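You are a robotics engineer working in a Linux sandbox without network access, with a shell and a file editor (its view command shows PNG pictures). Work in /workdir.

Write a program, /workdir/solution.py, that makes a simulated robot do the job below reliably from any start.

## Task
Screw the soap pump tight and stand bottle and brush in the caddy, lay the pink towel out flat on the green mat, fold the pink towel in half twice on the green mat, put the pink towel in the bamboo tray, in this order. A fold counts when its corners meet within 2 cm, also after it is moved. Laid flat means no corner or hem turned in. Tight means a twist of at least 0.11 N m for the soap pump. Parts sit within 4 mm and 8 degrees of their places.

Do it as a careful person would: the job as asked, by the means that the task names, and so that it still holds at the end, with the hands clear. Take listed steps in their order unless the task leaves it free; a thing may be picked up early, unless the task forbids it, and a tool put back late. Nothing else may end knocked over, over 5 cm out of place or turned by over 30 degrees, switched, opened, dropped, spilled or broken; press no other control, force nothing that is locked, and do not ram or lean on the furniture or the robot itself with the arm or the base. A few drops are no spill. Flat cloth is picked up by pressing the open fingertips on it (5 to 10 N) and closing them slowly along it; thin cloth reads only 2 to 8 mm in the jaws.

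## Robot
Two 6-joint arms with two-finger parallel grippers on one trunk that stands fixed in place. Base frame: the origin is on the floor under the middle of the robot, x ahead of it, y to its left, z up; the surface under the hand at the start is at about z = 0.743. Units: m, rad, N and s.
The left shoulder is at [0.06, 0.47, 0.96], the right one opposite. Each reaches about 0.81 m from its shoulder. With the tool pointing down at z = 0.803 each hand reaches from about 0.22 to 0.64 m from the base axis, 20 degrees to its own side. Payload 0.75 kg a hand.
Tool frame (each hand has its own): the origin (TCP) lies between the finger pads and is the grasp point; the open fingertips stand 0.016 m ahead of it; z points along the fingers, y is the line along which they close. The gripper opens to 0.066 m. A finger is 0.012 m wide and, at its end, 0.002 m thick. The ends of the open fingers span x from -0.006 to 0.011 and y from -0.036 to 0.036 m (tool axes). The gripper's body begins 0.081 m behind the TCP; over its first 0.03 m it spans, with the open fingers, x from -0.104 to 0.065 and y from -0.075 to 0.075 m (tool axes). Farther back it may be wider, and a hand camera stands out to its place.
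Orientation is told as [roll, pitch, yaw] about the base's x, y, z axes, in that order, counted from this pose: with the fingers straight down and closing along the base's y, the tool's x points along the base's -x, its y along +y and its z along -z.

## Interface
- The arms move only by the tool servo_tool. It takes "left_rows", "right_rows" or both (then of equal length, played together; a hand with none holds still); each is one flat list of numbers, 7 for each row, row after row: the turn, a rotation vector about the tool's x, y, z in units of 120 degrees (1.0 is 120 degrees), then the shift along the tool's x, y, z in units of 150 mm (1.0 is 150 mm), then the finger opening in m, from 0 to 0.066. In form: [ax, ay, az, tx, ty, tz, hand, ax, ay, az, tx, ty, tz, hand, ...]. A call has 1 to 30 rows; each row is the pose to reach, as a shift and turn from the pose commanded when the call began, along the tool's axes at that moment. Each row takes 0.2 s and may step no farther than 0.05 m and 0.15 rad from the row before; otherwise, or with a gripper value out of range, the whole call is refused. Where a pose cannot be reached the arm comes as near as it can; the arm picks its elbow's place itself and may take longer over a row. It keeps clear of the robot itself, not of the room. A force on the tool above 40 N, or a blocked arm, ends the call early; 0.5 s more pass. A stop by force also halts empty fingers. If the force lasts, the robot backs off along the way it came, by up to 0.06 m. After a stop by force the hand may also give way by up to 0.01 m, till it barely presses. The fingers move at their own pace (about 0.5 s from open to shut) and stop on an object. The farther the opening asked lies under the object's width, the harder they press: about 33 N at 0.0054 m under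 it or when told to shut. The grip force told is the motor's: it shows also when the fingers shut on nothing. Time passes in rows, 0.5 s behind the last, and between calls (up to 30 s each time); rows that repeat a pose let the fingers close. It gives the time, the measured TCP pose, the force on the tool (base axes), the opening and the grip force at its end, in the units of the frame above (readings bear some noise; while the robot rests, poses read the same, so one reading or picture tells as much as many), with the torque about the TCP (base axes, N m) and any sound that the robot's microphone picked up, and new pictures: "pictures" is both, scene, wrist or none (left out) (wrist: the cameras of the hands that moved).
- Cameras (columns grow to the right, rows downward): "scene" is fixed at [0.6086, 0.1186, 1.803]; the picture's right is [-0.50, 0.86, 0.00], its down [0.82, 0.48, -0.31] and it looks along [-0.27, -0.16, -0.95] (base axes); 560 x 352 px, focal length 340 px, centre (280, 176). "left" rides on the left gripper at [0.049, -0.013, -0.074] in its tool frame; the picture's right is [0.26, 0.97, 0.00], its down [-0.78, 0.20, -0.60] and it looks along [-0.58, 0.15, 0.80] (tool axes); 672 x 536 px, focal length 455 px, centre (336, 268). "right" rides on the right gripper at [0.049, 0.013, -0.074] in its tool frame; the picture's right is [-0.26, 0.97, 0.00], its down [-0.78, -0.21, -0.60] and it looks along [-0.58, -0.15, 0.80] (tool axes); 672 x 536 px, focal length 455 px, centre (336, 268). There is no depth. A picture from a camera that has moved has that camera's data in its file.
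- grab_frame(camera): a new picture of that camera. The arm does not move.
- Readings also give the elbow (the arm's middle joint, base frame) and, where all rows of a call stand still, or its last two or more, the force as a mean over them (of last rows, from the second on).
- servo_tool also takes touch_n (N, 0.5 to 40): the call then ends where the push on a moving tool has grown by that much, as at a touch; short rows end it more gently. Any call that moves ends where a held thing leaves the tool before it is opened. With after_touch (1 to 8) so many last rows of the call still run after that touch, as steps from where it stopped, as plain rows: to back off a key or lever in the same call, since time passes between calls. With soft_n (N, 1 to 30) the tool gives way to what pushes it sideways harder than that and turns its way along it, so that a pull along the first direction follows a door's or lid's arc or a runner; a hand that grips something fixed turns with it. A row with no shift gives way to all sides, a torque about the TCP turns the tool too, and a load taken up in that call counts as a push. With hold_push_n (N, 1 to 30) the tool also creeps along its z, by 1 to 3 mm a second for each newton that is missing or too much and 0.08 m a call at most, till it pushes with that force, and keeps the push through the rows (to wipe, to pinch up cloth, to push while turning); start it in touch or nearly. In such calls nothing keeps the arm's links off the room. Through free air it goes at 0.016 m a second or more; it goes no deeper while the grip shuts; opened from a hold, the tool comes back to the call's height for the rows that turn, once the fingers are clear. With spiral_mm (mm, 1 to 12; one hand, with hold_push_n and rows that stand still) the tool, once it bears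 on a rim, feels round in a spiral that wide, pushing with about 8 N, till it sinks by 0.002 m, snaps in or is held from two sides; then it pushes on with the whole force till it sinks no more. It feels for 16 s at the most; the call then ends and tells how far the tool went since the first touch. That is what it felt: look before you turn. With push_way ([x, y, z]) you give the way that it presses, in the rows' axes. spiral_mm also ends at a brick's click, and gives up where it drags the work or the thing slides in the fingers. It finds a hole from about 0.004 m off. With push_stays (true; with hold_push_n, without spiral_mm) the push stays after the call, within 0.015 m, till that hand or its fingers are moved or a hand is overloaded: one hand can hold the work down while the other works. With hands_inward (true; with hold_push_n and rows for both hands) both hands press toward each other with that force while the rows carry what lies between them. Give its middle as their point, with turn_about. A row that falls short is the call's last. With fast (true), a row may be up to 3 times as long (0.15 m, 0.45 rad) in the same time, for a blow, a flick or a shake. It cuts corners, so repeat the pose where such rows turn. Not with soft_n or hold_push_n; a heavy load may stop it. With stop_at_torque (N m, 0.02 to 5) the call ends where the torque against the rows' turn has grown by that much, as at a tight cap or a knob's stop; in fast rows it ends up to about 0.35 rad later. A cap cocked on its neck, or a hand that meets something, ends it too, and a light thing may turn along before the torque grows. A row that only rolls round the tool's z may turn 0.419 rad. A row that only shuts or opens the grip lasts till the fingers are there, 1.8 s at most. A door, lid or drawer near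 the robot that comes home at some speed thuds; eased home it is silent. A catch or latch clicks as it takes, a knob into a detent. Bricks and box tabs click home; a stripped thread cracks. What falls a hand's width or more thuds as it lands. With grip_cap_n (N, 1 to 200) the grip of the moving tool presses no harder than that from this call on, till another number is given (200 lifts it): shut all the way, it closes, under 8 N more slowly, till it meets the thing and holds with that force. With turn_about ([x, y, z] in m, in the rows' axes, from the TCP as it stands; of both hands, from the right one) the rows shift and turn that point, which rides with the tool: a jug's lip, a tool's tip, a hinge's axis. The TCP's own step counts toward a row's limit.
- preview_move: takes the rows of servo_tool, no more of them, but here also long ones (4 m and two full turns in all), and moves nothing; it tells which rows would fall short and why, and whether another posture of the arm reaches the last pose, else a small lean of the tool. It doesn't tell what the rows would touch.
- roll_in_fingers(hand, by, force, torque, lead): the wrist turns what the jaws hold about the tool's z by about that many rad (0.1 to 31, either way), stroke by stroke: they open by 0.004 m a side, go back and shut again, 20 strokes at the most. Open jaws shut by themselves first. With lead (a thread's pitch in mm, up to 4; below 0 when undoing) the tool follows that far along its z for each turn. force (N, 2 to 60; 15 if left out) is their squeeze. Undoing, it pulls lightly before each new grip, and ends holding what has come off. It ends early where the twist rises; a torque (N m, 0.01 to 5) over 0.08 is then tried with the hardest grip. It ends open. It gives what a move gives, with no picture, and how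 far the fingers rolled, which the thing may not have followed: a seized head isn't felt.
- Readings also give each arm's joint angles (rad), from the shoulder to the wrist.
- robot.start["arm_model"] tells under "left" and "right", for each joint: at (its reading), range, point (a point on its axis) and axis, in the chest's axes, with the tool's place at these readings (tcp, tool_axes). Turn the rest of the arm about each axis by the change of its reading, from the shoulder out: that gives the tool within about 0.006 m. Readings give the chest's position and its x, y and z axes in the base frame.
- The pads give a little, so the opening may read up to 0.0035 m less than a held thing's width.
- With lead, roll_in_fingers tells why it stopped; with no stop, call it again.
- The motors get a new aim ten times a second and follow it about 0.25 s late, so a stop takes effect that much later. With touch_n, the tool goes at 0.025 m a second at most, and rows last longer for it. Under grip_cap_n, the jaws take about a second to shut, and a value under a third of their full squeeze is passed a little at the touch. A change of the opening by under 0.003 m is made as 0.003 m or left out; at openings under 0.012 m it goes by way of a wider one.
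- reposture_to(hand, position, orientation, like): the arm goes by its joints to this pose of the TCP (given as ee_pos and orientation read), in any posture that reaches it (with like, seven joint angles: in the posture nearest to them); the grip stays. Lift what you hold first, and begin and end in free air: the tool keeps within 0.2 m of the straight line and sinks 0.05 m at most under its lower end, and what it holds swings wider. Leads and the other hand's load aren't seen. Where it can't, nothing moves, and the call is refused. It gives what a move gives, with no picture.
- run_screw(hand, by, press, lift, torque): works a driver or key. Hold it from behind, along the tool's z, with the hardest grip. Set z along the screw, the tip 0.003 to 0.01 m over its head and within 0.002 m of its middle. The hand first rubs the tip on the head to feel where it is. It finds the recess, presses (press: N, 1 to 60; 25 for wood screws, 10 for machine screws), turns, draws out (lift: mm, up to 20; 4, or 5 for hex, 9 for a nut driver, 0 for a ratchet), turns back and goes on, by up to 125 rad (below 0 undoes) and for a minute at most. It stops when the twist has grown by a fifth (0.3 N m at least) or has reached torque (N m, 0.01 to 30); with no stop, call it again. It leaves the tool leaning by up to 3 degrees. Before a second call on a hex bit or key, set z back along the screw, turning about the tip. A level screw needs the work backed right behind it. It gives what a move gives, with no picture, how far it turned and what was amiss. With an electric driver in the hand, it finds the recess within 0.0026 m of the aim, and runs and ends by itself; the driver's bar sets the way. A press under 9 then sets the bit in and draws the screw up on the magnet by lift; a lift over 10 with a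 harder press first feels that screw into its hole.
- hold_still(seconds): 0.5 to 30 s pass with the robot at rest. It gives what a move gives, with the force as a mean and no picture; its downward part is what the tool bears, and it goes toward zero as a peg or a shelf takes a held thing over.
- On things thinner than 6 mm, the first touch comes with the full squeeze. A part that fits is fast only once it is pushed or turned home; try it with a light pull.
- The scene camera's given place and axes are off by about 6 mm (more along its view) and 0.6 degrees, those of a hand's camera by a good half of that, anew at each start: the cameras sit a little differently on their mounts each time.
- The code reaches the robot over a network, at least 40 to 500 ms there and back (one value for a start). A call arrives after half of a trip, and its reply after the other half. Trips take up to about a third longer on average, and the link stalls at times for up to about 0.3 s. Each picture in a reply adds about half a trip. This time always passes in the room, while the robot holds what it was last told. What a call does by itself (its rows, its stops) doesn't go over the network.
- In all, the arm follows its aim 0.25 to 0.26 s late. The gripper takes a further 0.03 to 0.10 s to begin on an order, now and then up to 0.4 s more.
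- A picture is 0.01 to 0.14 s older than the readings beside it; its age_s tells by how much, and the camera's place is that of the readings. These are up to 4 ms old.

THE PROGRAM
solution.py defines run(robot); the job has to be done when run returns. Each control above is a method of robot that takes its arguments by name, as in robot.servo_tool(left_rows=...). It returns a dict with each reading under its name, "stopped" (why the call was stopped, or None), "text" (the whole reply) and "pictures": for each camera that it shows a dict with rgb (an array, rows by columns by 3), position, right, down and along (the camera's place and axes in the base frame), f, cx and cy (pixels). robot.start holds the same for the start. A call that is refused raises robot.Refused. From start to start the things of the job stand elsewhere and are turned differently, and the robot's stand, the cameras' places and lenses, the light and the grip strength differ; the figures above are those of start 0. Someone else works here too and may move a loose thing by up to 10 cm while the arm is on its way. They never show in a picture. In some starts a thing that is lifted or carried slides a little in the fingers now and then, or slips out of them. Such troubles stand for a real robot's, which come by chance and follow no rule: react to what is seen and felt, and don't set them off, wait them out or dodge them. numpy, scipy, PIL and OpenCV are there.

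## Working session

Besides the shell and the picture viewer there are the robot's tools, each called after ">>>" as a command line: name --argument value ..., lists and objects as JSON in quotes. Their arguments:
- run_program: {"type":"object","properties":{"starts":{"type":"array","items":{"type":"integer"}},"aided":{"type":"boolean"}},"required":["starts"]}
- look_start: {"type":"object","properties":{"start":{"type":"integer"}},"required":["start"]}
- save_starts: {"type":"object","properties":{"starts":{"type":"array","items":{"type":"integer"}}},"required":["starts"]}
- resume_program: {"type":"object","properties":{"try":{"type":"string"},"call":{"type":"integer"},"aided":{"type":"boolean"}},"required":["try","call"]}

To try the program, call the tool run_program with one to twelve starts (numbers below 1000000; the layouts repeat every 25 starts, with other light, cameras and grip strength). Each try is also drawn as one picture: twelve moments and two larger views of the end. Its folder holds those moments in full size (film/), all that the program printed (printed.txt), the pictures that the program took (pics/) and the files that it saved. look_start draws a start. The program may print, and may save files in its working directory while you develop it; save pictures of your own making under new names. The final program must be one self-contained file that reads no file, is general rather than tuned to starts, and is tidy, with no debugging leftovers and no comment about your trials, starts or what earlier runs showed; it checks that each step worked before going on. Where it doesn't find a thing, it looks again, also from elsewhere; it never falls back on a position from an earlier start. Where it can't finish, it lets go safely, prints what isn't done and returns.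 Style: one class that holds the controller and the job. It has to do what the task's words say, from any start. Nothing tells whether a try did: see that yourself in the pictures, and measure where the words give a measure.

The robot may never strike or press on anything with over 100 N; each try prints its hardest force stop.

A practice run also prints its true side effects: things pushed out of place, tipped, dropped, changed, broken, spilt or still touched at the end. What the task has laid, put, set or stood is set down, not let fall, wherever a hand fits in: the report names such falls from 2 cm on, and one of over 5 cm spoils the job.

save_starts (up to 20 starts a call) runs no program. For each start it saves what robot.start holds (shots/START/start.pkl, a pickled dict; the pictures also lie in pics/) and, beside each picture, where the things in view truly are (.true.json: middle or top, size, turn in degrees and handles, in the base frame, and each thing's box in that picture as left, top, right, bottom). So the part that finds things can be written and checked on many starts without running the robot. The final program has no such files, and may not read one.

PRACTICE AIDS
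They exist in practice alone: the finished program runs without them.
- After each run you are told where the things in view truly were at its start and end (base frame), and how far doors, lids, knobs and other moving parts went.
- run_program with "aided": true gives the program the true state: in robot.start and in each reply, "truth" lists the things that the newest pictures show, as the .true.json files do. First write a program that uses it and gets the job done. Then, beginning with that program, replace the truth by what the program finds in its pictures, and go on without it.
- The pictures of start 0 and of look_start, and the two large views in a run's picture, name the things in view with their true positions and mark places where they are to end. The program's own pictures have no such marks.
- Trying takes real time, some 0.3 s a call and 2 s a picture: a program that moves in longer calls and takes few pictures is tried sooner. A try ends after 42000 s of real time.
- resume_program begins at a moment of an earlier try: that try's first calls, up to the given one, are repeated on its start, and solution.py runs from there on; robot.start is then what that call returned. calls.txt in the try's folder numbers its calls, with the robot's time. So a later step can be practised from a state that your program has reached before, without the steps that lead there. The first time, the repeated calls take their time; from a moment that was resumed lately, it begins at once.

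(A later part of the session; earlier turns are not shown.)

>>> run_program --starts '[3,12,109,110,111,112,113,114,115,116,117,118]' --aided true

```text
start 3: the program ran to its end; ended at 746 s after 494 calls; force stops 2, the hardest at 40 N; side effects: guest towel is still touched; picture: runs/022_start3/film.png
truly, at the start (base frame, m): stone caddy middle [0.351, 0.332, 0.757], turned -110.0 degrees; soap bottle middle [0.636, 0.335, 0.794], turned -66.0 degrees; nail brush middle [0.465, 0.317, 0.773], turned 95.0 degrees; soap pump middle [0.538, 0.422, 0.753], turned -82.0 degrees; pink towel middle [0.644, -0.282, 0.765], its own corners [[0.685, -0.366, 0.743], [0.707, -0.257, 0.743], [0.628, -0.142, 0.743], [0.687, -0.354, 0.796]], 21% lying open; green mat top [0.43, -0.005, 0.743], turned -90.0 degrees; towel tray top [0.42, -0.395, 0.746], turned -90.0 degrees; bamboo tray middle [0.42, -0.395, 0.751], turned -90.0 degrees
truly, at the end (base frame, m): stone caddy middle [0.351, 0.331, 0.757], turned -110.0 degrees; soap bottle middle [0.38, 0.32, 0.804], turned 174.0 degrees; nail brush middle [0.318, 0.343, 0.783], turned -148.0 degrees; soap pump middle [0.377, 0.315, 0.867], turned -25.0 degrees; pink towel middle [0.4, 0.084, 1.247], its own corners [[0.412, 0.119, 1.111], [0.433, 0.046, 1.0], [0.355, 0.076, 1.225], [0.368, 0.13, 1.427]], 14% lying open; green mat top [0.43, -0.005, 0.743], turned -90.0 degrees; towel tray top [0.42, -0.396, 0.746], turned -90.0 degrees; bamboo tray middle [0.42, -0.396, 0.751], turned -90.0 degrees
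[283.3 r1012] FILLED
[461.2 r2406] FLAT 0.98
[491.3 r2565] FOLD1 [[4, 3, 9], [8, -8, 15]]
[521.2 r2762] FOLD2 15.6 [[0, 0, 0], [1, 3, 6], [9, -7, 15], [-1, 5, 20]]
[561.4 r3000] MOVED 174.2 [[0, 0, 0], [10, -10, 0], [39, 14, 0], [2, 164, 9]]
[665.9 r3828] RETRY the towel's corner could not be taken
[745.5 r4506] TIMEUP

start 12: the program ran to its end; ended at 727 s after 496 calls; force stops 0; side effects: guest towel is still touched; picture: runs/022_start12/film.png
truly, at the start (base frame, m): stone caddy middle [0.285, 0.321, 0.757], turned -86.0 degrees; soap bottle middle [0.639, 0.296, 0.794], turned -24.0 degrees; nail brush middle [0.465, 0.352, 0.773], turned -86.0 degrees; soap pump middle [0.283, 0.43, 0.753], turned 84.0 degrees; pink towel middle [0.681, -0.224, 0.767], its own corners [[0.696, -0.299, 0.743], [0.747, -0.215, 0.743], [0.68, -0.087, 0.743], [0.667, -0.284, 0.807]], 19% lying open; green mat top [0.38, -0.005, 0.743], turned -90.0 degrees; towel tray top [0.37, -0.395, 0.746], turned -90.0 degrees; bamboo tray middle [0.37, -0.395, 0.751], turned -90.0 degrees
truly, at the end (base frame, m): stone caddy middle [0.285, 0.32, 0.757], turned -86.0 degrees; soap bottle middle [0.315, 0.322, 0.804], turned -105.0 degrees; nail brush middle [0.249, 0.317, 0.783], turned -62.0 degrees; soap pump middle [0.316, 0.317, 0.867], turned 6.0 degrees; pink towel middle [0.346, -0.104, 1.251], its own corners [[0.39, -0.101, 1.476], [0.393, -0.038, 1.383], [0.288, -0.104, 1.017], [0.436, -0.158, 1.058]], 8% lying open; green mat top [0.38, -0.005, 0.743], turned -90.0 degrees
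[349.1 r1318] FILLED
[655.3 r3887] RETRY the towel slipped from the fingers
[726.7 r4501] TIMEUP

start 109: the program ran to its end; ended at 567 s after 353 calls; force stops 0; side effects: guest towel is still touched; picture: runs/022_start109/film.png
truly, at the start (base frame, m): stone caddy middle [0.294, 0.362, 0.757], turned -110.0 degrees; soap bottle middle [0.428, 0.371, 0.794], turned -100.0 degrees; nail brush middle [0.642, 0.382, 0.773], turned -155.0 degrees; soap pump middle [0.524, 0.304, 0.753], turned 122.0 degrees; pink towel middle [0.593, -0.275, 0.765], its own corners [[0.622, -0.346, 0.743], [0.662, -0.253, 0.743], [0.585, -0.125, 0.743], [0.643, -0.32, 0.799]], 21% lying open; green mat top [0.38, -0.005, 0.743], turned -90.0 degrees; towel tray top [0.37, -0.395, 0.746], turned -90.0 degrees; teal t-shirt middle [0.437, 0.72, 0.742], its own corners (two of the hem, then the upper outer ends) [[0.205, 0.553, 0.742], [0.205, 0.886, 0.742], [0.551, 0.972, 0.743], [0.551, 0.467, 0.743]], the middle of its top edge [0.639, 0.72, 0.742], 100% lying open; bamboo tray middle [0.37, -0.395, 0.751], turned -90.0 degrees
truly, at the end (base frame, m): stone caddy middle [0.294, 0.362, 0.757], turned -110.0 degrees; soap bottle middle [0.428, 0.371, 0.794], turned -100.0 degrees; nail brush middle [0.642, 0.382, 0.773], turned -155.0 degrees; soap pump middle [0.524, 0.304, 0.753], turned 122.0 degrees; pink towel middle [0.362, 0.093, 1.257], its own corners [[0.301, 0.073, 1.009], [0.434, 0.158, 1.131], [0.35, 0.143, 1.435], [0.342, 0.022, 1.264]], 11% lying open; green mat top [0.38, -0.005, 0.743], turned -90.0 degrees; towel tray top [0.4, -0.359, 0.748], turned -67.0 degrees
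[183.7 r1372] FLAT 0.98
[212.2 r1541] FOLD1 [[-2, 8, 6], [-5, -10, 14]]
[241.2 r1727] FOLD2 14.4 [[0, 0, 0], [-3, 9, 5], [3, -3, 10], [9, 1, 22]]
[278.8 r1982] MOVED 14.2 [[0, 0, 0], [-7, 6, 5], [-1, -5, 9], [2, -5, 20]]
[315.2 r2181] MOVED 46.1 [[32, 24, 0], [0, 0, 0], [8, -15, 4], [11, -17, 16]]
[348.8 r2443] TRAY 45.3 [[0, 0, 0], [25, -29, 5], [37, -26, 9], [39, -23, 20]]
[567.4 r4546] TIMEUP

start 110: the program ran to its end; ended at 655 s after 377 calls; force stops 0; side effects: none; picture: runs/022_start110/film.png
truly, at the start (base frame, m): stone caddy middle [0.296, 0.337, 0.757], turned -92.0 degrees; soap bottle middle [0.631, 0.277, 0.794], turned -26.0 degrees; nail brush middle [0.258, 0.416, 0.773], turned -39.0 degrees; soap pump middle [0.398, 0.43, 0.753], turned -7.0 degrees; pink towel middle [0.569, -0.306, 0.768], its own corners [[0.572, -0.383, 0.743], [0.639, -0.308, 0.743], [0.582, -0.166, 0.743], [0.482, -0.275, 0.816]], 19% lying open; green mat top [0.38, -0.005, 0.743], turned -90.0 degrees; towel tray top [0.37, -0.395, 0.746], turned -90.0 degrees; bamboo tray middle [0.37, -0.395, 0.751], turned -90.0 degrees
truly, at the end (base frame, m): stone caddy middle [0.296, 0.337, 0.757], turned -92.0 degrees; soap bottle middle [0.631, 0.277, 0.794], turned -26.0 degrees; nail brush middle [0.258, 0.416, 0.773], turned -39.0 degrees; soap pump middle [0.398, 0.43, 0.753], turned -7.0 degrees; pink towel middle [0.332, 0.034, 0.756], its own corners [[0.255, -0.076, 0.764], [0.257, -0.067, 0.767], [0.265, -0.062, 0.746], [0.258, -0.059, 0.753]], 27% lying open; green mat top [0.38, -0.005, 0.743], turned -90.0 degrees; towel tray top [0.37, -0.395, 0.746], turned -90.0 degrees; bamboo tray middle [0.37, -0.395, 0.751],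 turned -90.0 degrees; teal t-shirt middle [0.437, 0.72, 0.742], its own corners (two of the hem, then the upper outer ends) [[0.205, 0.553, 0.742], [0.205, 0.886, 0.742], [0.551, 0.972, 0.743], [0.551, 0.467, 0.743]], the middle of its top edge [0.639, 0.72, 0.742], 100% lying open
[179.8 r1139] FLAT 0.99
[211.0 r1317] FOLD1 [[-7, 8, 4], [10, -6, 3]]
[243.2 r1518] FOLD2 17.7 [[0, 0, 0], [-9, 8, 3], [2, -5, 16], [-11, 7, 19]]
[284.1 r1742] MOVED 20.2 [[0, 0, 0], [-11, -2, 2], [-4, -18, 13], [-19, -7, 14]]
[325.0 r1986] MOVED 23.3 [[0, 0, 0], [-12, -3, 2], [-6, -17, 8], [-20, -12, 10]]
[361.5 r2291] TRAY 28.4 [[-2, 16, 0], [0, 0, 0], [18, 7, 4], [16, -6, 7]]
[393.3 r2583] RETRY the towel slipped from the fingers
[576.3 r4100] FLAT 0.99
[607.4 r4244] FOLD1 [[-4, 3, 18], [0, -7, 15]]
[638.9 r4459] FOLD2 17.3 [[0, 0, 0], [-7, 3, 7], [-10, -14, 18], [-8, -5, 21]]
[655.4 r4502] TIMEUP

start 111: the program ran to its end; ended at 592 s after 341 calls; force stops 1, the hardest at 56 N; side effects: guest towel is still touched; picture: runs/022_start111/film.png
truly, at the start (base frame, m): stone caddy middle [0.281, 0.33, 0.757], turned -104.0 degrees; soap bottle middle [0.437, 0.315, 0.794], turned 53.0 degrees; nail brush middle [0.52, 0.417, 0.773], turned 18.0 degrees; soap pump middle [0.413, 0.43, 0.761], turned -62.0 degrees; pink towel middle [0.642, -0.252, 0.767], its own corners [[0.628, -0.326, 0.743], [0.708, -0.266, 0.743], [0.676, -0.115, 0.743], [0.691, -0.308, 0.796]], 19% lying open; green mat top [0.38, -0.005, 0.743], turned -90.0 degrees; towel tray top [0.37, -0.395, 0.746], turned -90.0 degrees; bamboo tray middle [0.37, -0.395, 0.751], turned -90.0 degrees
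truly, at the end (base frame, m): stone caddy middle [0.281, 0.33, 0.757], turned -104.0 degrees; soap bottle middle [0.437, 0.315, 0.794], turned 53.0 degrees; nail brush middle [0.52, 0.417, 0.773], turned 18.0 degrees; soap pump middle [0.413, 0.43, 0.761], turned -62.0 degrees; pink towel middle [0.39, -0.028, 0.748], its own corners [[0.5, 0.205, 0.746], [0.228, 0.176, 0.746], [0.274, -0.257, 0.746], [0.509, -0.233, 0.753]], 90% lying open; green mat top [0.38, -0.005, 0.743], turned -90.0 degrees; towel tray top [0.371, -0.396, 0.746], turned -91.0 degrees; bamboo tray middle [0.371, -0.396, 0.751], turned -91.0 degrees
[111.0 r 766] RETRY the towel slipped from the fingers
[236.0 r1811] FLAT 0.97
[266.9 r1993] FOLD1 [[-2, 2, 5], [5, -2, 19]]
[299.2 r2196] FOLD2 15.5 [[0, 0, 0], [-2, 1, 5], [-1, -1, 14], [-5, 14, 24]]
[340.3 r2436] MOVED 15.2 [[0, 0, 0], [-2, -6, 5], [-1, -14, 11], [-7, 0, 22]]
[378.8 r2711] MOVED 62.9 [[0, 0, 0], [-43, -29, 2], [-45, -44, 10], [-49, -36, 23]]
[415.4 r3030] TRAY 71.2 [[0, 0, 0], [49, -43, 1], [56, -44, 5], [49, -47, 19]]
[591.8 r4533] TIMEUP

start 112: the program ran to its end; ended at 615 s after 308 calls; force stops 1, the hardest at 40 N; side effects: guest towel is still touched; picture: runs/022_start112/film.png
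truly, at the start (base frame, m): stone caddy middle [0.285, 0.321, 0.757], turned -86.0 degrees; soap bottle middle [0.639, 0.296, 0.794], turned -23.0 degrees; nail brush middle [0.465, 0.352, 0.773], turned -86.0 degrees; soap pump middle [0.282, 0.431, 0.753], turned 84.0 degrees; pink towel middle [0.681, -0.224, 0.767], its own corners [[0.696, -0.299, 0.743], [0.748, -0.215, 0.743], [0.68, -0.087, 0.743], [0.667, -0.284, 0.807]], 19% lying open; green mat top [0.38, -0.005, 0.743], turned -90.0 degrees; towel tray top [0.37, -0.395, 0.746], turned -90.0 degrees; bamboo tray middle [0.37, -0.395, 0.751], turned -90.0 degrees
truly, at the end (base frame, m): stone caddy middle [0.285, 0.321, 0.757], turned -86.0 degrees; soap bottle middle [0.639, 0.296, 0.794], turned -23.0 degrees; nail brush middle [0.465, 0.352, 0.773], turned -86.0 degrees; pink towel middle [0.449, -0.034, 0.752], its own corners [[0.282, 0.059, 0.746], [0.508, 0.197, 0.783], [0.378, -0.153, 0.746], [0.496, -0.283, 0.789]], 53% lying open; green mat top [0.38, -0.005, 0.743], turned -90.0 degrees; bamboo tray middle [0.37, -0.395, 0.751], turned -90.0 degrees
[187.8 r1289] RETRY the towel slipped from the fingers
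[309.3 r2197] RETRY the towel slipped from the fingers
[448.1 r3286] RETRY the towel slipped from the fingers
[533.0 r3820] RETRY the towel slipped from the fingers
[614.8 r4505] TIMEUP

start 113: the program ran to its end; ended at 546 s after 238 calls; force stops 0; side effects: guest towel is still touched; picture: runs/022_start113/film.png
truly, at the start (base frame, m): stone caddy middle [0.299, 0.344, 0.757], turned -98.0 degrees; soap bottle middle [0.508, 0.331, 0.794], turned -138.0 degrees; nail brush middle [0.358, 0.471, 0.773], turned -120.0 degrees; soap pump middle [0.426, 0.366, 0.753], turned -118.0 degrees; pink towel middle [0.607, -0.299, 0.767], its own corners [[0.617, -0.376, 0.743], [0.676, -0.296, 0.743], [0.623, -0.164, 0.743], [0.613, -0.357, 0.795]], 19% lying open; green mat top [0.38, -0.005, 0.743], turned -90.0 degrees; towel tray top [0.37, -0.395, 0.746], turned -90.0 degrees; bamboo tray middle [0.37, -0.395, 0.751], turned -90.0 degrees
truly, at the end (base frame, m): stone caddy middle [0.299, 0.344, 0.757], turned -98.0 degrees; soap bottle middle [0.508, 0.331, 0.794], turned -138.0 degrees; nail brush middle [0.358, 0.471, 0.773], turned -120.0 degrees; soap pump middle [0.426, 0.366, 0.753], turned -118.0 degrees; pink towel middle [0.382, -0.086, 1.237], its own corners [[0.355, -0.124, 1.461], [0.356, -0.034, 1.238], [0.382, -0.052, 0.989], [0.394, -0.019, 1.101]], 9% lying open; green mat top [0.38, -0.005, 0.743], turned -90.0 degrees; towel tray top [0.37, -0.395, 0.746], turned -90.0 degrees; bamboo tray middle [0.37, -0.395, 0.751], turned -90.0 degrees
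[404.3 r3197] RETRY the towel's corners could not be picked up
[545.1 r4527] TIMEUP

start 114: the program ran to its end; ended at 636 s after 337 calls; force stops 2, the hardest at 48 N; side effects: guest towel is still touched; picture: runs/022_start114/film.png
truly, at the start (base frame, m): stone caddy middle [0.34, 0.373, 0.757], turned -91.0 degrees; soap bottle middle [0.708, 0.3, 0.794], turned -145.0 degrees; nail brush middle [0.279, 0.479, 0.773], turned -62.0 degrees; soap pump middle [0.469, 0.407, 0.753], turned -52.0 degrees; pink towel middle [0.63, -0.245, 0.768], its own corners [[0.637, -0.324, 0.743], [0.69, -0.237, 0.743], [0.624, -0.107, 0.744], [0.676, -0.242, 0.811]], 18% lying open; green mat top [0.43, 0.045, 0.743], turned -90.0 degrees; towel tray top [0.42, -0.345, 0.746], turned -90.0 degrees; bamboo tray middle [0.42, -0.345, 0.751], turned -90.0 degrees
truly, at the end (base frame, m): stone caddy middle [0.34, 0.373, 0.757], turned -91.0 degrees; soap bottle middle [0.708, 0.3, 0.794], turned -145.0 degrees; nail brush middle [0.279, 0.479, 0.773], turned -62.0 degrees; soap pump middle [0.469, 0.407, 0.753], turned -52.0 degrees; pink towel middle [0.375, 0.126, 0.903], its own corners [[0.3, 0.068, 0.752], [0.301, 0.068, 0.747], [0.34, 0.159, 1.093], [0.341, 0.111, 1.126]], 13% lying open; green mat top [0.43, 0.045, 0.743], turned -90.0 degrees; towel tray top [0.431, -0.342, 0.746], turned -91.0 degrees; bamboo tray middle [0.431, -0.342, 0.751], turned -91.0 degrees
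[296.0 r2142] FLAT 0.99
[330.6 r2340] FOLD1 [[5, -4, 7], [-9, -10, 12]]
[367.9 r2597] FOLD2 17.0 [[0, 0, 0], [3, -5, 6], [-1, -5, 13], [10, 8, 20]]
[414.4 r2928] MOVED 63.8 [[0, 0, 0], [-37, -49, 1], [-42, -48, 11], [-32, -41, 25]]
[459.6 r3224] MOVED 55.9 [[22, 49, 0], [0, 0, 0], [-3, -1, 6], [7, -1, 19]]
[500.4 r3524] TRAY 47.9 [[0, 0, 0], [44, -16, 1], [42, -23, 7], [44, -11, 19]]
[628.1 r4437] RETRY the towel slipped from the fingers
[635.6 r4512] TIMEUP

start 115: the program ran to its end; ended at 607 s after 366 calls; force stops 0; side effects: guest towel is still touched; picture: runs/022_start115/film.png
truly, at the start (base frame, m): stone caddy middle [0.314, 0.31, 0.757], turned -91.0 degrees; soap bottle middle [0.529, 0.332, 0.794], turned -32.0 degrees; nail brush middle [0.412, 0.398, 0.773], turned -82.0 degrees; soap pump middle [0.426, 0.317, 0.753], turned 54.0 degrees; pink towel middle [0.634, -0.312, 0.767], its own corners [[0.642, -0.395, 0.743], [0.7, -0.311, 0.743], [0.638, -0.162, 0.743], [0.681, -0.355, 0.808]], 19% lying open; green mat top [0.38, -0.005, 0.743], turned -90.0 degrees; towel tray top [0.37, -0.395, 0.746], turned -90.0 degrees; bamboo tray middle [0.37, -0.395, 0.751], turned -90.0 degrees
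truly, at the end (base frame, m): stone caddy middle [0.314, 0.31, 0.757], turned -91.0 degrees; soap bottle middle [0.529, 0.332, 0.794], turned -32.0 degrees; nail brush middle [0.412, 0.398, 0.773], turned -82.0 degrees; soap pump middle [0.426, 0.317, 0.753], turned 54.0 degrees; pink towel middle [0.39, -0.395, 0.761], its own corners [[0.481, -0.47, 0.749], [0.498, -0.456, 0.75], [0.508, -0.454, 0.752], [0.491, -0.46, 0.772]], 26% lying open; green mat top [0.38, -0.005, 0.743], turned -90.0 degrees; towel tray top [0.373, -0.393, 0.746], turned -90.0 degrees; bamboo tray middle [0.373, -0.393, 0.751], turned -90.0 degrees; teal t-shirt middle [0.437, 0.72, 0.742], its own corners (two of the hem, then the upper outer ends) [[0.205, 0.553, 0.742], [0.205, 0.886, 0.742], [0.551, 0.972, 0.743], [0.551, 0.467, 0.743]], the middle of its top edge [0.639, 0.72, 0.742], 100% lying open
[187.0 r1425] RETRY the towel's corners could not be picked up
[415.6 r3364] FLAT 0.93
[444.9 r3517] FOLD1 [[7, -4, 14], [-1, 5, 16]]
[475.5 r3653] FOLD2 19.9 [[0, 0, 0], [6, -1, 8], [2, -5, 14], [8, 14, 24]]
[514.2 r3873] MOVED 28.5 [[0, 0, 0], [10, -18, 1], [9, -27, 4], [8, -11, 23]]
[550.9 r4128] MOVED 31.0 [[0, 0, 0], [12, -19, 0], [11, -29, 2], [9, -13, 23]]
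[585.0 r4358] TRAY 30.4 [[0, 0, 0], [17, 14, 1], [27, 14, 4], [10, 10, 22]]
[606.6 r4510] TIMEUP

start 116: the program ran to its end; ended at 628 s after 317 calls; force stops 0; side effects: guest towel is still touched; picture: runs/022_start116/film.png
truly, at the start (base frame, m): stone caddy middle [0.307, 0.307, 0.757], turned 81.0 degrees; soap bottle middle [0.473, 0.308, 0.794], turned -139.0 degrees; nail brush middle [0.44, 0.415, 0.773], turned 90.0 degrees; soap pump middle [0.333, 0.4, 0.753], turned -29.0 degrees; pink towel middle [0.633, -0.321, 0.767], its own corners [[0.627, -0.395, 0.743], [0.703, -0.323, 0.743], [0.657, -0.184, 0.743], [0.689, -0.374, 0.798]], 19% lying open; green mat top [0.38, -0.005, 0.743], turned -90.0 degrees; towel tray top [0.37, -0.395, 0.746], turned -90.0 degrees; bamboo tray middle [0.37, -0.395, 0.751], turned -90.0 degrees
truly, at the end (base frame, m): stone caddy middle [0.307, 0.307, 0.757], turned 81.0 degrees; soap bottle middle [0.473, 0.308, 0.794], turned -139.0 degrees; nail brush middle [0.44, 0.415, 0.773], turned 90.0 degrees; soap pump middle [0.333, 0.4, 0.753], turned -29.0 degrees; pink towel middle [0.386, 0.078, 1.234], its own corners [[0.452, 0.07, 0.984], [0.292, 0.03, 1.11], [0.353, 0.126, 1.455], [0.329, 0.077, 1.226]], 12% lying open; green mat top [0.38, -0.005, 0.743], turned -90.0 degrees; bamboo tray middle [0.372, -0.395, 0.751], turned -90.0 degrees
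[259.1 r1846] FLAT 1.0
[294.0 r2023] FOLD1 [[11, 1, 15], [12, -9, 13]]
[330.1 r2239] FOLD2 20.8 [[0, 0, 0], [9, 2, 6], [9, -4, 14], [-3, 13, 16]]
[375.0 r2528] MOVED 26.9 [[0, 0, 0], [10, -1, 6], [10, -9, 14], [-9, 10, 14]]
[418.4 r2851] MOVED 29.7 [[0, 0, 0], [10, 1, 6], [12, -7, 13], [-10, 13, 13]]
[458.0 r3161] TRAY 27.6 [[0, 0, 0], [6, 8, 5], [-5, -13, 10], [14, 7, 11]]
[554.7 r3809] RETRY the towel slipped from the fingers
[627.5 r4504] TIMEUP

start 117: the program ran to its end; ended at 598 s after 330 calls; force stops 0; side effects: guest towel is still touched; picture: runs/022_start117/film.png
truly, at the start (base frame, m): stone caddy middle [0.285, 0.326, 0.757], turned -92.0 degrees; soap bottle middle [0.431, 0.406, 0.794], turned 30.0 degrees; nail brush middle [0.274, 0.441, 0.773], turned 152.0 degrees; soap pump middle [0.542, 0.303, 0.753], turned 37.0 degrees; pink towel middle [0.683, -0.228, 0.766], its own corners [[0.681, -0.305, 0.743], [0.757, -0.234, 0.743], [0.709, -0.09, 0.743], [0.727, -0.267, 0.814]], 20% lying open; green mat top [0.38, -0.005, 0.743], turned -90.0 degrees; towel tray top [0.37, -0.395, 0.746], turned -90.0 degrees; bamboo tray middle [0.37, -0.395, 0.751], turned -90.0 degrees
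truly, at the end (base frame, m): stone caddy middle [0.285, 0.326, 0.757], turned -92.0 degrees; soap bottle middle [0.431, 0.406, 0.794], turned 30.0 degrees; nail brush middle [0.274, 0.441, 0.773], turned 152.0 degrees; soap pump middle [0.542, 0.303, 0.753], turned 37.0 degrees; pink towel middle [0.341, 0.042, 0.751], its own corners [[0.271, -0.22, 0.754], [0.336, 0.017, 0.745], [0.496, 0.245, 0.749], [0.245, 0.195, 0.746]], 48% lying open; green mat top [0.38, -0.005, 0.743], turned -90.0 degrees; towel tray top [0.37, -0.395, 0.746], turned -90.0 degrees; bamboo tray middle [0.37, -0.395, 0.751], turned -90.0 degrees
[180.3 r1346] FLAT 0.99
[213.0 r1528] FOLD1 [[5, -3, 14], [-10, -15, 2]]
[247.3 r1742] FOLD2 10.2 [[0, 0, 0], [4, -3, 7], [-4, -4, 14], [6, -2, 21]]
[290.5 r2022] MOVED 11.7 [[0, 0, 0], [5, -6, 6], [-6, -2, 13], [1, -3, 18]]
[332.9 r2264] MOVED 10.2 [[0, 0, 0], [4, -5, 6], [-6, -3, 13], [0, -4, 18]]
[332.9 r2266] RETRY the tray was not found
[597.4 r4524] TIMEUP

start 118: the program ran to its end; ended at 616 s after 338 calls; force stops 1, the hardest at 51 N; side effects: guest towel is still touched; picture: runs/022_start118/film.png
truly, at the start (base frame, m): stone caddy middle [0.345, 0.356, 0.757], turned -90.0 degrees; soap bottle middle [0.676, 0.25, 0.794], turned 120.0 degrees; nail brush middle [0.333, 0.453, 0.773], turned -26.0 degrees; soap pump middle [0.52, 0.427, 0.753], turned -47.0 degrees; pink towel middle [0.667, -0.233, 0.768], its own corners [[0.648, -0.311, 0.743], [0.733, -0.251, 0.743], [0.711, -0.102, 0.743], [0.715, -0.249, 0.802]], 18% lying open; green mat top [0.43, 0.045, 0.743], turned -90.0 degrees; towel tray top [0.42, -0.345, 0.746], turned -90.0 degrees; bamboo tray middle [0.42, -0.345, 0.751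], turned -90.0 degrees
truly, at the end (base frame, m): stone caddy middle [0.345, 0.356, 0.757], turned -90.0 degrees; soap bottle middle [0.676, 0.25, 0.794], turned 120.0 degrees; nail brush middle [0.333, 0.453, 0.773], turned -26.0 degrees; soap pump middle [0.52, 0.427, 0.753], turned -47.0 degrees; pink towel middle [0.405, 0.033, 0.746], its own corners [[0.554, 0.245, 0.745], [0.268, 0.252, 0.746], [0.267, -0.183, 0.746], [0.559, -0.18, 0.746]], 98% lying open; green mat top [0.43, 0.045, 0.743], turned -90.0 degrees; towel tray top [0.426, -0.359, 0.746], turned -95.0 degrees; bamboo tray middle [0.426, -0.359, 0.751], turned -95.0 degrees
[236.7 r1694] FLAT 0.99
[268.6 r1885] FOLD1 [[-5, 3, 5], [9, -6, 7]]
[301.8 r2091] FOLD2 17.0 [[0, 0, 0], [-6, 3, 4], [7, -8, 16], [-5, 3, 21]]
[343.4 r2346] MOVED 18.8 [[0, 0, 0], [-6, -5, 5], [5, -15, 11], [-12, -7, 14]]
[383.5 r2603] MOVED 16.5 [[0, 0, 0], [-8, -5, 5], [2, -11, 11], [-14, -7, 12]]
[420.0 r2935] TRAY 18.4 [[0, 0, 0], [10, -10, 3], [14, -1, 7], [7, -17, 10]]
[456.3 r3275] RETRY the towel slipped from the fingers
[615.5 r4510] TIMEUP
```

```bash
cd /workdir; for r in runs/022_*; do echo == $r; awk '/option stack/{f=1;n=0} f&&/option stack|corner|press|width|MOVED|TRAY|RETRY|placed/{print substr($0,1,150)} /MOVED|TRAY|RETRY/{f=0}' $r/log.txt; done
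```

```text
== runs/022_start109
[246.6] option stack (0.066, 0.4, 0.014)
[252.7] corner [246.  -68.3 743. ] [306.  -15.5 757. ]
[257.7] press [1.9] rise [-4.4] [[0.7, -0.0, 6.3]] F [18]
[261.8] width [9.1] [[0.4, -1.9, -2.7]]
[270.4] placed [[-0.6, -0.5, 2.8]]
[278.8] MOVED 14.2 [[0, 0, 0], [-7, 6, 5], [-1, -5, 9], [2, -5, 20]]
[284.1] option stack (0.066, 0.58, 0.016)
[288.8] corner [276.6 -69.4 743. ] [336.6 -22.2 759. ]
[294.0] press [2.8] rise [-4.7] [[0.9, 0.6, 7.5]] F [14]
[298.1] width [12.9] [[-2.9, 1.7, 1.6]]
[306.3] placed [[1.3, -1.0, 0.8]]
[315.2] MOVED 46.1 [[32, 24, 0], [0, 0, 0], [8, -15, 4], [11, -17, 16]]
[315.2] option stack (0.066, 0.3, 0.012)
[320.1] corner [279.7 -82.7 743. ] [333.9 -22.  755. ]
[325.2] press [1.8] rise [-4.6] [[0.9, -0.7, 6.4]] F [11]
[329.4] width [12.9] [[0.5, 0.3, 2.0]]
[341.4] placed [[0.9, -0.6, -0.1]]
[348.8] TRAY 45.3 [[0, 0, 0], [25, -29, 5], [37, -26, 9], [39, -23, 20]]
== runs/022_start110
[248.8] option stack (0.066, 0.4, 0.014)
[255.4] corner [238.7 -73.6 743. ] [298.7 -20.8 757. ]
[261.2] press [2.1] rise [-4.3] [[1.2, 2.5, 6.4]] F [9]
[265.5] width [11.9] [[-0.1, 1.4, 1.9]]
[275.2] placed [[2.5, -1.2, 2.1]]
[284.1] MOVED 20.2 [[0, 0, 0], [-11, -2, 2], [-4, -18, 13], [-19, -7, 14]]
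[290.0] option stack (0.066, 0.58, 0.016)
[295.3] corner [274.4 -71.8 743. ] [331.8 -21.5 759. ]
[301.3] press [2.3] rise [-4.7] [[1.6, -0.7, 6.9]] F [15]
[305.7] width [9.4] [[-0.8, -0.1, 0.6]]
[315.3] placed [[1.9, -0.7, 1.3]]
[325.0] MOVED 23.3 [[0, 0, 0], [-12, -3, 2], [-6, -17, 8], [-20, -12, 10]]
[325.0] option stack (0.066, 0.3, 0.012)
[330.4] corner [279.1 -75.3 743. ] [332.2 -13.6 755. ]
[335.8] press [1.4] rise [-4.7] [[0.8, 1.9, 6.2]] F [11]
[340.2] width [8.6] [[3.3, -1.1, -0.8]]
[353.6] placed [[1.3, -1.2, -0.3]]
[361.5] TRAY 28.4 [[-2, 16, 0], [0, 0, 0], [18, 7, 4], [16, -6, 7]]
[644.6] option stack (0.066, 0.4, 0.014)
[651.3] corner [248.2 -74.1 743. ] [309.6 -22.9 757. ]
== runs/022_start111
[304.9] option stack (0.066, 0.58, 0.016)
[311.5] corner [233.6 -82.9 743. ] [293.6 -35.7 759. ]
[316.9] press [3.7] rise [-4.1] [[2.1, 0.5, 7.7]] F [24]
[321.5] width [8.7] [[1.1, 3.8, 4.3]]
[330.9] placed [[0.2, -0.4, 1.8]]
[340.3] MOVED 15.2 [[0, 0, 0], [-2, -6, 5], [-1, -14, 11], [-7, 0, 22]]
[346.0] option stack (0.066, 0.3, 0.012)
[351.0] corner [275.2 -78.1 743. ] [331.7 -19.5 755. ]
[356.4] press [3.] rise [-4.6] [[-1.7, 0.1, 7.6]] F [20]
[360.7] width [9.9] [[0.8, -0.4, -2.9]]
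[370.4] placed [[0.4, -0.5, 3.2]]
[378.8] MOVED 62.9 [[0, 0, 0], [-43, -29, 2], [-45, -44, 10], [-49, -36, 23]]
[378.8] option stack (0.066, 0.4, 0.014)
[384.2] corner [278.2 -69.7 743. ] [340.9 -20.1 757. ]
[389.8] press [3.1] rise [-4.7] [[-0.2, -0.4, 7.8]] F [16]
[394.1] width [9.7] [[-1.4, -2.2, -1.9]]
[407.5] placed [[0.9, -0.1, -0.1]]
[415.4] TRAY 71.2 [[0, 0, 0], [49, -43, 1], [56, -44, 5], [49, -47, 19]]
== runs/022_start112
== runs/022_start113
== runs/022_start114
[374.6] option stack (0.066, 0.3, 0.012)
[382.3] corner [ 257.3 -108.3  743. ] [314.4 -50.3 755. ]
[388.4] press [2.9] rise [-4.] [[1.0, 1.0, 6.9]] F [16]
[393.6] width [9.6] [[1.3, -1.2, -0.7]]
[405.0] placed [[0.6, -1.2, 0.1]]
[414.4] MOVED 63.8 [[0, 0, 0], [-37, -49, 1], [-42, -48, 11], [-32, -41, 25]]
[420.9] option stack (0.066, 0.4, 0.014)
[426.6] corner [268.7 -74.  743. ] [330.3 -23.2 757. ]
[432.8] press [3.2] rise [-4.5] [[0.0, -0.1, 7.7]] F [18]
[439.1] width [8.3] [[2.6, 4.7, 17.2]]
[450.2] placed [[-1.8, -1.2, 1.2]]
[459.6] MOVED 55.9 [[22, 49, 0], [0, 0, 0], [-3, -1, 6], [7, -1, 19]]
[459.6] option stack (0.066, 0.58, 0.016)
[465.9] corner [278.1 -74.3 743. ] [334.4 -22.7 759. ]
[472.3] press [3.9] rise [-4.7] [[0.8, 1.2, 8.6]] F [19]
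[477.0] width [11.5] [[1.7, 3.3, 5.1]]
[491.4] placed [[1.2, -0.5, -0.7]]
[500.4] TRAY 47.9 [[0, 0, 0], [44, -16, 1], [42, -23, 7], [44, -11, 19]]
== runs/022_start115
[480.7] option stack (0.066, 0.3, 0.012)
[486.6] corner [240.4 -89.7 743. ] [298.7 -32.9 755. ]
[491.8] press [2.5] rise [-4.1] [[0.2, 0.8, 6.6]] F [16]
[496.5] width [9.6] [[3.1, -0.5, -0.5]]
[505.6] placed [[0.8, -0.7, 0.8]]
[514.2] MOVED 28.5 [[0, 0, 0], [10, -18, 1], [9, -27, 4], [8, -11, 23]]
[519.6] option stack (0.066, 0.4, 0.014)
[524.4] corner [278.2 -85.2 743. ] [336.2 -30.2 757. ]
[529.5] press [2.8] rise [-4.5] [[2.6, -0.3, 7.3]] F [15]
[533.7] width [10.2] [[2.7, 1.9, 3.4]]
[542.5] placed [[-0.5, -2.3, 0.9]]
[550.9] MOVED 31.0 [[0, 0, 0], [12, -19, 0], [11, -29, 2], [9, -13, 23]]
[550.9] option stack (0.066, 0.58, 0.016)
[555.8] corner [272.6 -84.3 743. ] [333.8 -38.6 759. ]
[560.9] press [3.2] rise [-4.4] [[1.7, 0.4, 7.6]] F [14]
[565.1] width [10.9] [[1.7, 0.5, 2.6]]
[577.4] placed [[0.8, -0.0, -0.3]]
[585.0] TRAY 30.4 [[0, 0, 0], [17, 14, 1], [27, 14, 4], [10, 10, 22]]
== runs/022_start116
[336.3] option stack (0.066, 0.3, 0.012)
[343.8] corner [241.8 -92.3 743. ] [300.5 -35.9 755. ]
[349.8] press [2.3] rise [-4.1] [[1.7, 1.1, 6.4]] F [14]
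[354.6] width [14.9] [[1.5, 0.5, 1.2]]
[365.7] placed [[-0.2, -0.2, 0.4]]
[375.0] MOVED 26.9 [[0, 0, 0], [10, -1, 6], [10, -9, 14], [-9, 10, 14]]
[381.4] option stack (0.066, 0.4, 0.014)
[387.1] corner [268.2 -82.8 743. ] [329.5 -31.5 757. ]
[393.2] press [2.6] rise [-4.4] [[1.7, 0.1, 7.1]] F [15]
[397.8] width [12.9] [[-0.3, -0.8, -3.0]]
[409.1] placed [[0.5, -0.9, 1.0]]
[418.4] MOVED 29.7 [[0, 0, 0], [10, 1, 6], [12, -7, 13], [-10, 13, 13]]
[418.4] option stack (0.066, 0.58, 0.016)
[424.3] corner [273.9 -88.1 743. ] [332.1 -38.8 759. ]
[430.4] press [3.3] rise [-4.4] [[-0.4, 0.2, 7.6]] F [18]
[435.1] width [8.7] [[-1.5, 1.3, 0.4]]
[449.5] placed [[1.3, -0.9, -0.5]]
[458.0] TRAY 27.6 [[0, 0, 0], [6, 8, 5], [-5, -13, 10], [14, 7, 11]]
== runs/022_start117
[253.5] option stack (0.066, 0.4, 0.014)
[260.7] corner [232.1 -67.8 743. ] [292.1 -15.  757. ]
[266.4] press [1.4] rise [-4.3] [[-0.2, -0.3, 5.8]] F [21]
[270.9] width [11.9] [[-1.2, -1.3, -3.0]]
[281.4] placed [[0.4, -0.0, 1.5]]
[290.5] MOVED 11.7 [[0, 0, 0], [5, -6, 6], [-6, -2, 13], [1, -3, 18]]
[296.7] option stack (0.066, 0.58, 0.016)
[302.0] corner [276.  -79.4 743. ] [334.5 -30.3 759. ]
[308.2] press [2.1] rise [-4.5] [[2.7, 1.4, 6.6]] F [17]
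[312.7] width [12.8] [[0.5, 1.9, 2.4]]
[322.8] placed [[0.1, -1.0, 1.3]]
[332.9] MOVED 10.2 [[0, 0, 0], [4, -5, 6], [-6, -3, 13], [0, -4, 18]]
== runs/022_start118
[307.8] option stack (0.066, 0.4, 0.014)
[314.6] corner [260.5 -78.7 743. ] [319.5 -24.7 757. ]
[320.1] press [1.8] rise [-4.4] [[2.9, 3.6, 6.3]] F [10]
[325.0] width [10.5] [[-0.4, -0.7, 0.0]]
[334.8] placed [[0.2, -1.3, -0.9]]
[343.4] MOVED 18.8 [[0, 0, 0], [-6, -5, 5], [5, -15, 11], [-12, -7, 14]]
[349.3] option stack (0.066, 0.58, 0.016)
[354.4] corner [279.8 -73.7 743. ] [336.8 -22.8 759. ]
[359.8] press [2.3] rise [-4.7] [[2.6, 1.4, 7.0]] F [13]
[364.2] width [8.8] [[-0.3, 1.3, 5.2]]
[373.9] placed [[0.5, -0.8, 1.2]]
[383.5] MOVED 16.5 [[0, 0, 0], [-8, -5, 5], [2, -11, 11], [-14, -7, 12]]
[383.5] option stack (0.066, 0.3, 0.012)
[389.1] corner [282.6 -74.7 743. ] [338.2 -15.2 755. ]
[394.5] press [1.6] rise [-4.8] [[-0.1, 1.3, 6.3]] F [14]
[398.9] width [12.2] [[1.7, 1.6, 6.5]]
[412.0] placed [[0.9, -0.4, -0.9]]
[420.0] TRAY 18.4 [[0, 0, 0], [10, -10, 3], [14, -1, 7], [7, -17, 10]]
== runs/022_start12
== runs/022_start3
[526.8] option stack (0.066, 0.58, 0.016)
[533.1] corner [249.7 -77.3 743. ] [309.2 -29.4 759. ]
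[538.5] press [3.1] rise [-4.3] [[1.3, -0.7, 7.4]] F [18]
[543.3] width [6.0] [[0.7, 2.6, 12.9]]
[552.2] placed [[1.5, -1.4, 0.9]]
[561.4] MOVED 174.2 [[0, 0, 0], [10, -10, 0], [39, 14, 0], [2, 164, 9]]
```

```bash
cd /workdir; cat /tmp/b.py; cat dev/pk.py; cat /tmp/s.py; for r in 109 111 114 3; do echo == $r; awk '/option stack/{f=1} f&&/TOWEL|MOVED|TRAY|option|corner|left|right/{print substr($0,1,210)} /MOVED|TRAY|RETRY/{f=0}' runs/022_start$r/log.txt | head -20; done
```

```text
import sys; sys.path.insert(0,"/workdir/dev")
from pk import *
run=sys.argv[1]; ns=[int(a) for a in sys.argv[2].split(',')]; cols=int(sys.argv[3]) if len(sys.argv)>3 else 3; sc=float(sys.argv[4]) if len(sys.argv)>4 else .8
vs=load(run); ims=[]
for n in ns:
    v=vs[n]; im=v.rgb.copy()
    if v.name=='scene':
        c=project(v,np.array([.39,-.08,.78])); x,y=int(c[0]),int(c[1]); im=cv2.resize(im[max(y-107,0):y+107,max(x-134,0):x+134],None,fx=2.5,fy=2.5,interpolation=cv2.INTER_CUBIC)
    cv2.putText(im,f'{run} t{v.t:.0f} {v.name} n{v.n}',(5,20),0,.7,(255,255,0),2); ims.append(im)
tile(ims,cols,sc)
import sys,pickle,cv2,numpy as np
sys.path.insert(0,'/workdir/dev')
from lib import *
def load(run):
    vs=pickle.load(open(f'/workdir/runs/{run}/views.pkl','rb')); out=[]
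    for d in vs:
        v=SimpleNamespace(**d); v.rgb=cv2.imread(f'/workdir/runs/{run}/v/%03d_%s.png'%(v.n,v.name))[...,::-1].copy(); out.append(v)
    return out
def tile(ims,cols,scale=1.0,out='/workdir/dev/m1.png'):
    h=max(i.shape[0] for i in ims); w=max(i.shape[1] for i in ims); rows=-(-len(ims)//cols)
    M=np.zeros((rows*h,cols*w,3),np.uint8)
    for k,i in enumerate(ims): M[k//cols*h:k//cols*h+i.shape[0],k%cols*w:k%cols*w+i.shape[1]]=i
    cv2.imwrite(out,cv2.resize(M,None,fx=scale,fy=scale,interpolation=cv2.INTER_AREA)[...,::-1])
import sys; sys.path.insert(0,"/workdir/dev")
from pk import *
# s.py run:t,t,t run:t ...  scene crops nearest to times
ims=[]
for a in sys.argv[3:]:
    run,ts=a.split(':'); vs=[v for v in load(run) if v.name=='scene']
    for t in ts.split(','):
        v=min(vs,key=lambda v:abs(v.t-float(t)))
        X,Y=np.meshgrid(np.arange(.62,.15,-.0015),np.arange(.34,-.36-.16*(sys.argv[2]=='t'),-.0015),indexing='ij')
        p=project(v,np.dstack([X,Y,X*0+.748])).astype(np.float32); im=cv2.remap(v.rgb,p[...,0],p[...,1],cv2.INTER_CUBIC)
        im=np.clip(im*(190/v.white),0,255).astype(np.uint8)
        for T in v.truth or []:
            if T['name']=='pink towel':
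                for c in T.get('own_corners',[]): cv2.circle(im,(int((.34-c[1])/.0015),int((.62-c[0])/.0015)),3,(0,0,255),-1)
        cv2.putText(im,f'{run[-3:]} t{v.t:.0f}',(5,20),0,.7,(255,255,0),2); ims.append(im)
tile(ims,int(sys.argv[1]),min(1,1300/int(sys.argv[1])/ims[0].shape[1]))
== 109
[246.6] option stack (0.066, 0.4, 0.014)
[252.7] corner [246.  -68.3 743. ] [306.  -15.5 757. ]
[261.8] TOWEL [[261, 4, 819], [266, -18, 810], [257, -23, 786], [281, -32, 788]] 0.21 0.819 tips [[268, 586, 1060], [306, 12, 781]] [36.9, 9.1]
[264.9] TOWEL [[261, 118, 1009], [264, 101, 995], [264, 94, 974], [286, 86, 974]] 0.09 1.015 tips [[268, 586, 1060], [308, 130, 979]] [36.9, 9.1]
[266.0] TOWEL [[292, 138, 1001], [295, 122, 988], [301, 115, 965], [322, 108, 967]] 0.12 1.015 tips [[267, 586, 1061], [341, 154, 979]] [36.9, 8.7]
[270.4] TOWEL [[290, -32, 806], [290, -52, 790], [280, -47, 771], [290, -54, 768]] 0.24 0.807 tips [[267, 586, 1061], [338, -26, 771]] [36.9, 8.7]
[278.8] TOWEL [[287, -67, 766], [284, -67, 755], [278, -56, 751], [285, -62, 746]] 0.25 0.787 tips [[267, 583, 1061], [267, -583, 1059]] [36.9, 38.4]
[278.8] MOVED 14.2 [[0, 0, 0], [-7, 6, 5], [-1, -5, 9], [2, -5, 20]]
[284.1] option stack (0.066, 0.58, 0.016)
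[288.8] corner [276.6 -69.4 743. ] [336.6 -22.2 759. ]
[298.1] TOWEL [[284, -7, 827], [288, -23, 799], [282, -24, 791], [309, -32, 774]] 0.21 0.83 tips [[266, 583, 1061], [333, 9, 788]] [36.9, 12.9]
[300.9] TOWEL [[283, 106, 1014], [288, 98, 984], [280, 99, 975], [308, 94, 954]] 0.1 1.019 tips [[266, 583, 1061], [332, 127, 983]] [36.9, 12.9]
[301.8] TOWEL [[288, 131, 1012], [293, 124, 983], [285, 126, 974], [314, 122, 952]] 0.11 1.019 tips [[266, 582, 1061], [337, 153, 984]] [36.9, 12.9]
[306.3] TOWEL [[287, -45, 808], [292, -61, 777], [283, -57, 761], [310, -38, 746]] 0.24 0.81 tips [[266, 582, 1061], [337, -29, 769]] [36.9, 12.9]
[315.2] TOWEL [[289, -79, 762], [286, -77, 750], [278, -62, 746], [310, -38, 746]] 0.25 0.786 tips [[269, 584, 1062], [270, -583, 1060]] [36.9, 42.9]
[315.2] MOVED 46.1 [[32, 24, 0], [0, 0, 0], [8, -15, 4], [11, -17, 16]]
[315.2] option stack (0.066, 0.3, 0.012)
[320.1] corner [279.7 -82.7 743. ] [333.9 -22.  755. ]
[329.4] TOWEL [[284, -18, 817], [289, -28, 800], [275, -21, 792], [320, -33, 768]] 0.21 0.829 tips [[271, 585, 1063], [331, 8, 784]] [36.9, 12.9]
[332.1] TOWEL [[268, 96, 1000], [277, 88, 982], [264, 97, 973], [316, 98, 946]] 0.11 1.022 tips [[271, 585, 1063], [318, 126, 980]] [36.9, 12.9]
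== 111
[304.9] option stack (0.066, 0.58, 0.016)
[311.5] corner [233.6 -82.9 743. ] [293.6 -35.7 759. ]
[321.5] TOWEL [[243, -29, 807], [251, -32, 804], [236, -9, 820], [243, -29, 814]] 0.2 0.822 tips [[266, 585, 1059], [294, -1, 793]] [37.0, 8.7]
[324.8] TOWEL [[242, 89, 995], [254, 76, 986], [235, 113, 1012], [241, 89, 1006]] 0.08 1.012 tips [[266, 585, 1059], [292, 114, 982]] [37.0, 8.7]
[326.1] TOWEL [[287, 120, 991], [298, 111, 985], [280, 142, 1009], [286, 119, 1001]] 0.09 1.01 tips [[266, 585, 1060], [337, 146, 983]] [37.0, 8.7]
[330.9] TOWEL [[289, -62, 776], [290, -57, 768], [281, -41, 798], [291, -65, 789]] 0.24 0.8 tips [[266, 585, 1060], [339, -34, 770]] [37.0, 8.7]
[340.3] TOWEL [[283, -69, 751], [285, -63, 746], [278, -63, 768], [284, -77, 757]] 0.26 0.781 tips [[269, 584, 1063], [269, -583, 1059]] [37.0, 38.8]
[340.3] MOVED 15.2 [[0, 0, 0], [-2, -6, 5], [-1, -14, 11], [-7, 0, 22]]
[346.0] option stack (0.066, 0.3, 0.012)
[351.0] corner [275.2 -78.1 743. ] [331.7 -19.5 755. ]
[360.7] TOWEL [[283, -12, 794], [293, -20, 792], [272, 19, 810], [276, -3, 815]] 0.21 0.819 tips [[271, 584, 1065], [330, 10, 780]] [37.0, 9.9]
[364.1] TOWEL [[273, 111, 977], [293, 92, 973], [258, 139, 1005], [260, 114, 999]] 0.1 1.023 tips [[271, 584, 1065], [321, 132, 984]] [37.0, 9.9]
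[365.6] TOWEL [[291, 136, 965], [308, 117, 965], [276, 160, 994], [277, 137, 985]] 0.09 1.014 tips [[271, 584, 1065], [339, 154, 977]] [37.0, 9.9]
[370.4] TOWEL [[291, -48, 767], [328, -21, 745], [280, -20, 803], [281, -44, 794]] 0.23 0.807 tips [[271, 584, 1066], [339, -26, 772]] [37.0, 9.3]
[378.8] TOWEL [[286, -52, 747], [329, -23, 745], [280, -59, 768], [284, -67, 755]] 0.25 0.78 tips [[270, 583, 1061], [270, -584, 1062]] [37.0, 39.0]
[378.8] MOVED 62.9 [[0, 0, 0], [-43, -29, 2], [-45, -44, 10], [-49, -36, 23]]
[378.8] option stack (0.066, 0.4, 0.014)
[384.2] corner [278.2 -69.7 743. ] [340.9 -20.1 757. ]
[394.1] TOWEL [[292, -20, 782], [326, -23, 748], [281, 4, 816], [295, -26, 796]] 0.21 0.821 tips [[270, 583, 1060], [341, 7, 783]] [37.0, 9.7]
[397.5] TOWEL [[293, 108, 965], [330, 104, 936], [281, 124, 1003], [297, 97, 975]] 0.1 1.015 tips [[270, 583, 1060], [345, 127, 980]] [37.0, 9.5]
== 114
[374.6] option stack (0.066, 0.3, 0.012)
[382.3] corner [ 257.3 -108.3  743. ] [314.4 -50.3 755. ]
[393.6] TOWEL [[267, -25, 820], [258, -54, 812], [278, -65, 789], [300, -68, 767]] 0.21 0.825 tips [[267, 584, 1061], [314, -21, 783]] [33.9, 9.6]
[397.7] TOWEL [[261, 88, 1009], [254, 63, 996], [271, 57, 975], [297, 58, 950]] 0.07 1.017 tips [[267, 584, 1061], [309, 98, 979]] [33.9, 9.6]
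[399.6] TOWEL [[283, 136, 1003], [276, 117, 983], [295, 116, 962], [326, 119, 944]] 0.08 1.023 tips [[267, 584, 1061], [333, 152, 984]] [33.9, 9.6]
[405.0] TOWEL [[288, -39, 802], [279, -62, 790], [294, -68, 763], [314, -22, 745]] 0.24 0.802 tips [[267, 584, 1062], [335, -28, 769]] [33.9, 9.0]
[414.4] TOWEL [[282, -67, 770], [272, -74, 756], [277, -75, 746], [314, -26, 745]] 0.26 0.785 tips [[267, 583, 1060], [269, -587, 1060]] [33.9, 38.7]
[414.4] MOVED 63.8 [[0, 0, 0], [-37, -49, 1], [-42, -48, 11], [-32, -41, 25]]
[420.9] option stack (0.066, 0.4, 0.014)
[426.6] corner [268.7 -74.  743. ] [330.3 -23.2 757. ]
[433.9] right 12 at [333.2 -60.5 773.1] err [ -0.4 -30.7   2.3] F [0.3, 0.2, -0.1] w 59.2 stopped in row 2 (right hand): the force on the tool passed its limit at 45 N (the readings are from after the stop); th
[439.1] TOWEL [[286, -26, 834], [277, -43, 818], [295, -52, 798], [305, -44, 770]] 0.22 0.835 tips [[266, 583, 1059], [333, -18, 805]] [33.9, 8.3]
[443.3] TOWEL [[285, 118, 1008], [277, 100, 987], [297, 95, 967], [319, 95, 947]] 0.09 1.01 tips [[266, 583, 1059], [333, 125, 983]] [33.9, 8.3]
[444.8] TOWEL [[290, 140, 1011], [283, 126, 989], [304, 123, 970], [326, 123, 951]] 0.09 1.015 tips [[266, 583, 1059], [338, 151, 990]] [33.9, 8.3]
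[450.2] TOWEL [[288, -43, 798], [281, -61, 778], [294, -63, 759], [305, -20, 745]] 0.25 0.799 tips [[266, 583, 1059], [334, -31, 770]] [33.9, 8.3]
[459.6] TOWEL [[291, -72, 765], [281, -72, 752], [284, -71, 746], [306, -22, 746]] 0.26 0.777 tips [[270, 585, 1064], [270, -587, 1060]] [33.9, 38.1]
[459.6] MOVED 55.9 [[22, 49, 0], [0, 0, 0], [-3, -1, 6], [7, -1, 19]]
[459.6] option stack (0.066, 0.58, 0.016)
[465.9] corner [278.1 -74.3 743. ] [334.4 -22.7 759. ]
[477.0] TOWEL [[288, -20, 825], [286, -32, 799], [296, -30, 788], [300, -25, 770]] 0.22 0.829 tips [[271, 585, 1065], [333, 10, 793]] [33.9, 11.5]
== 3
[526.8] option stack (0.066, 0.58, 0.016)
[533.1] corner [249.7 -77.3 743. ] [309.2 -29.4 759. ]
[539.3] right 12 at [314.7 -66.7 776. ] err [  1.9 -28.3   4.4] F [-2.5, -2.4, 1.7] w 59.0 stopped in row 2 (right hand): the force on the tool passed its limit at 40 N (the readings are from after the stop); t
[543.3] TOWEL [[257, -29, 820], [266, -40, 815], [260, -43, 797], [255, -71, 747]] 0.26 0.82 tips [[267, 579, 1055], [311, -24, 805]] [39.0, 6.0]
[546.4] TOWEL [[252, 115, 994], [261, 102, 988], [257, 98, 973], [252, 111, 767]] 0.11 0.994 tips [[267, 579, 1055], [306, 118, 980]] [39.0, 6.0]
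[547.6] TOWEL [[283, 146, 996], [291, 132, 989], [288, 126, 973], [289, 146, 769]] 0.11 0.996 tips [[267, 579, 1055], [337, 146, 983]] [39.0, 5.9]
[552.2] TOWEL [[281, -40, 776], [292, -51, 772], [323, -31, 745], [286, 118, 756]] 0.26 0.78 tips [[267, 579, 1055], [339, -36, 769]] [39.0, 4.5]
[561.4] TOWEL [[284, -45, 746], [294, -55, 746], [323, -31, 746], [286, 119, 755]] 0.26 0.78 tips [[272, 585, 1061], [270, -582, 1061]] [39.0, 34.5]
[561.4] MOVED 174.2 [[0, 0, 0], [10, -10, 0], [39, 14, 0], [2, 164, 9]]
```

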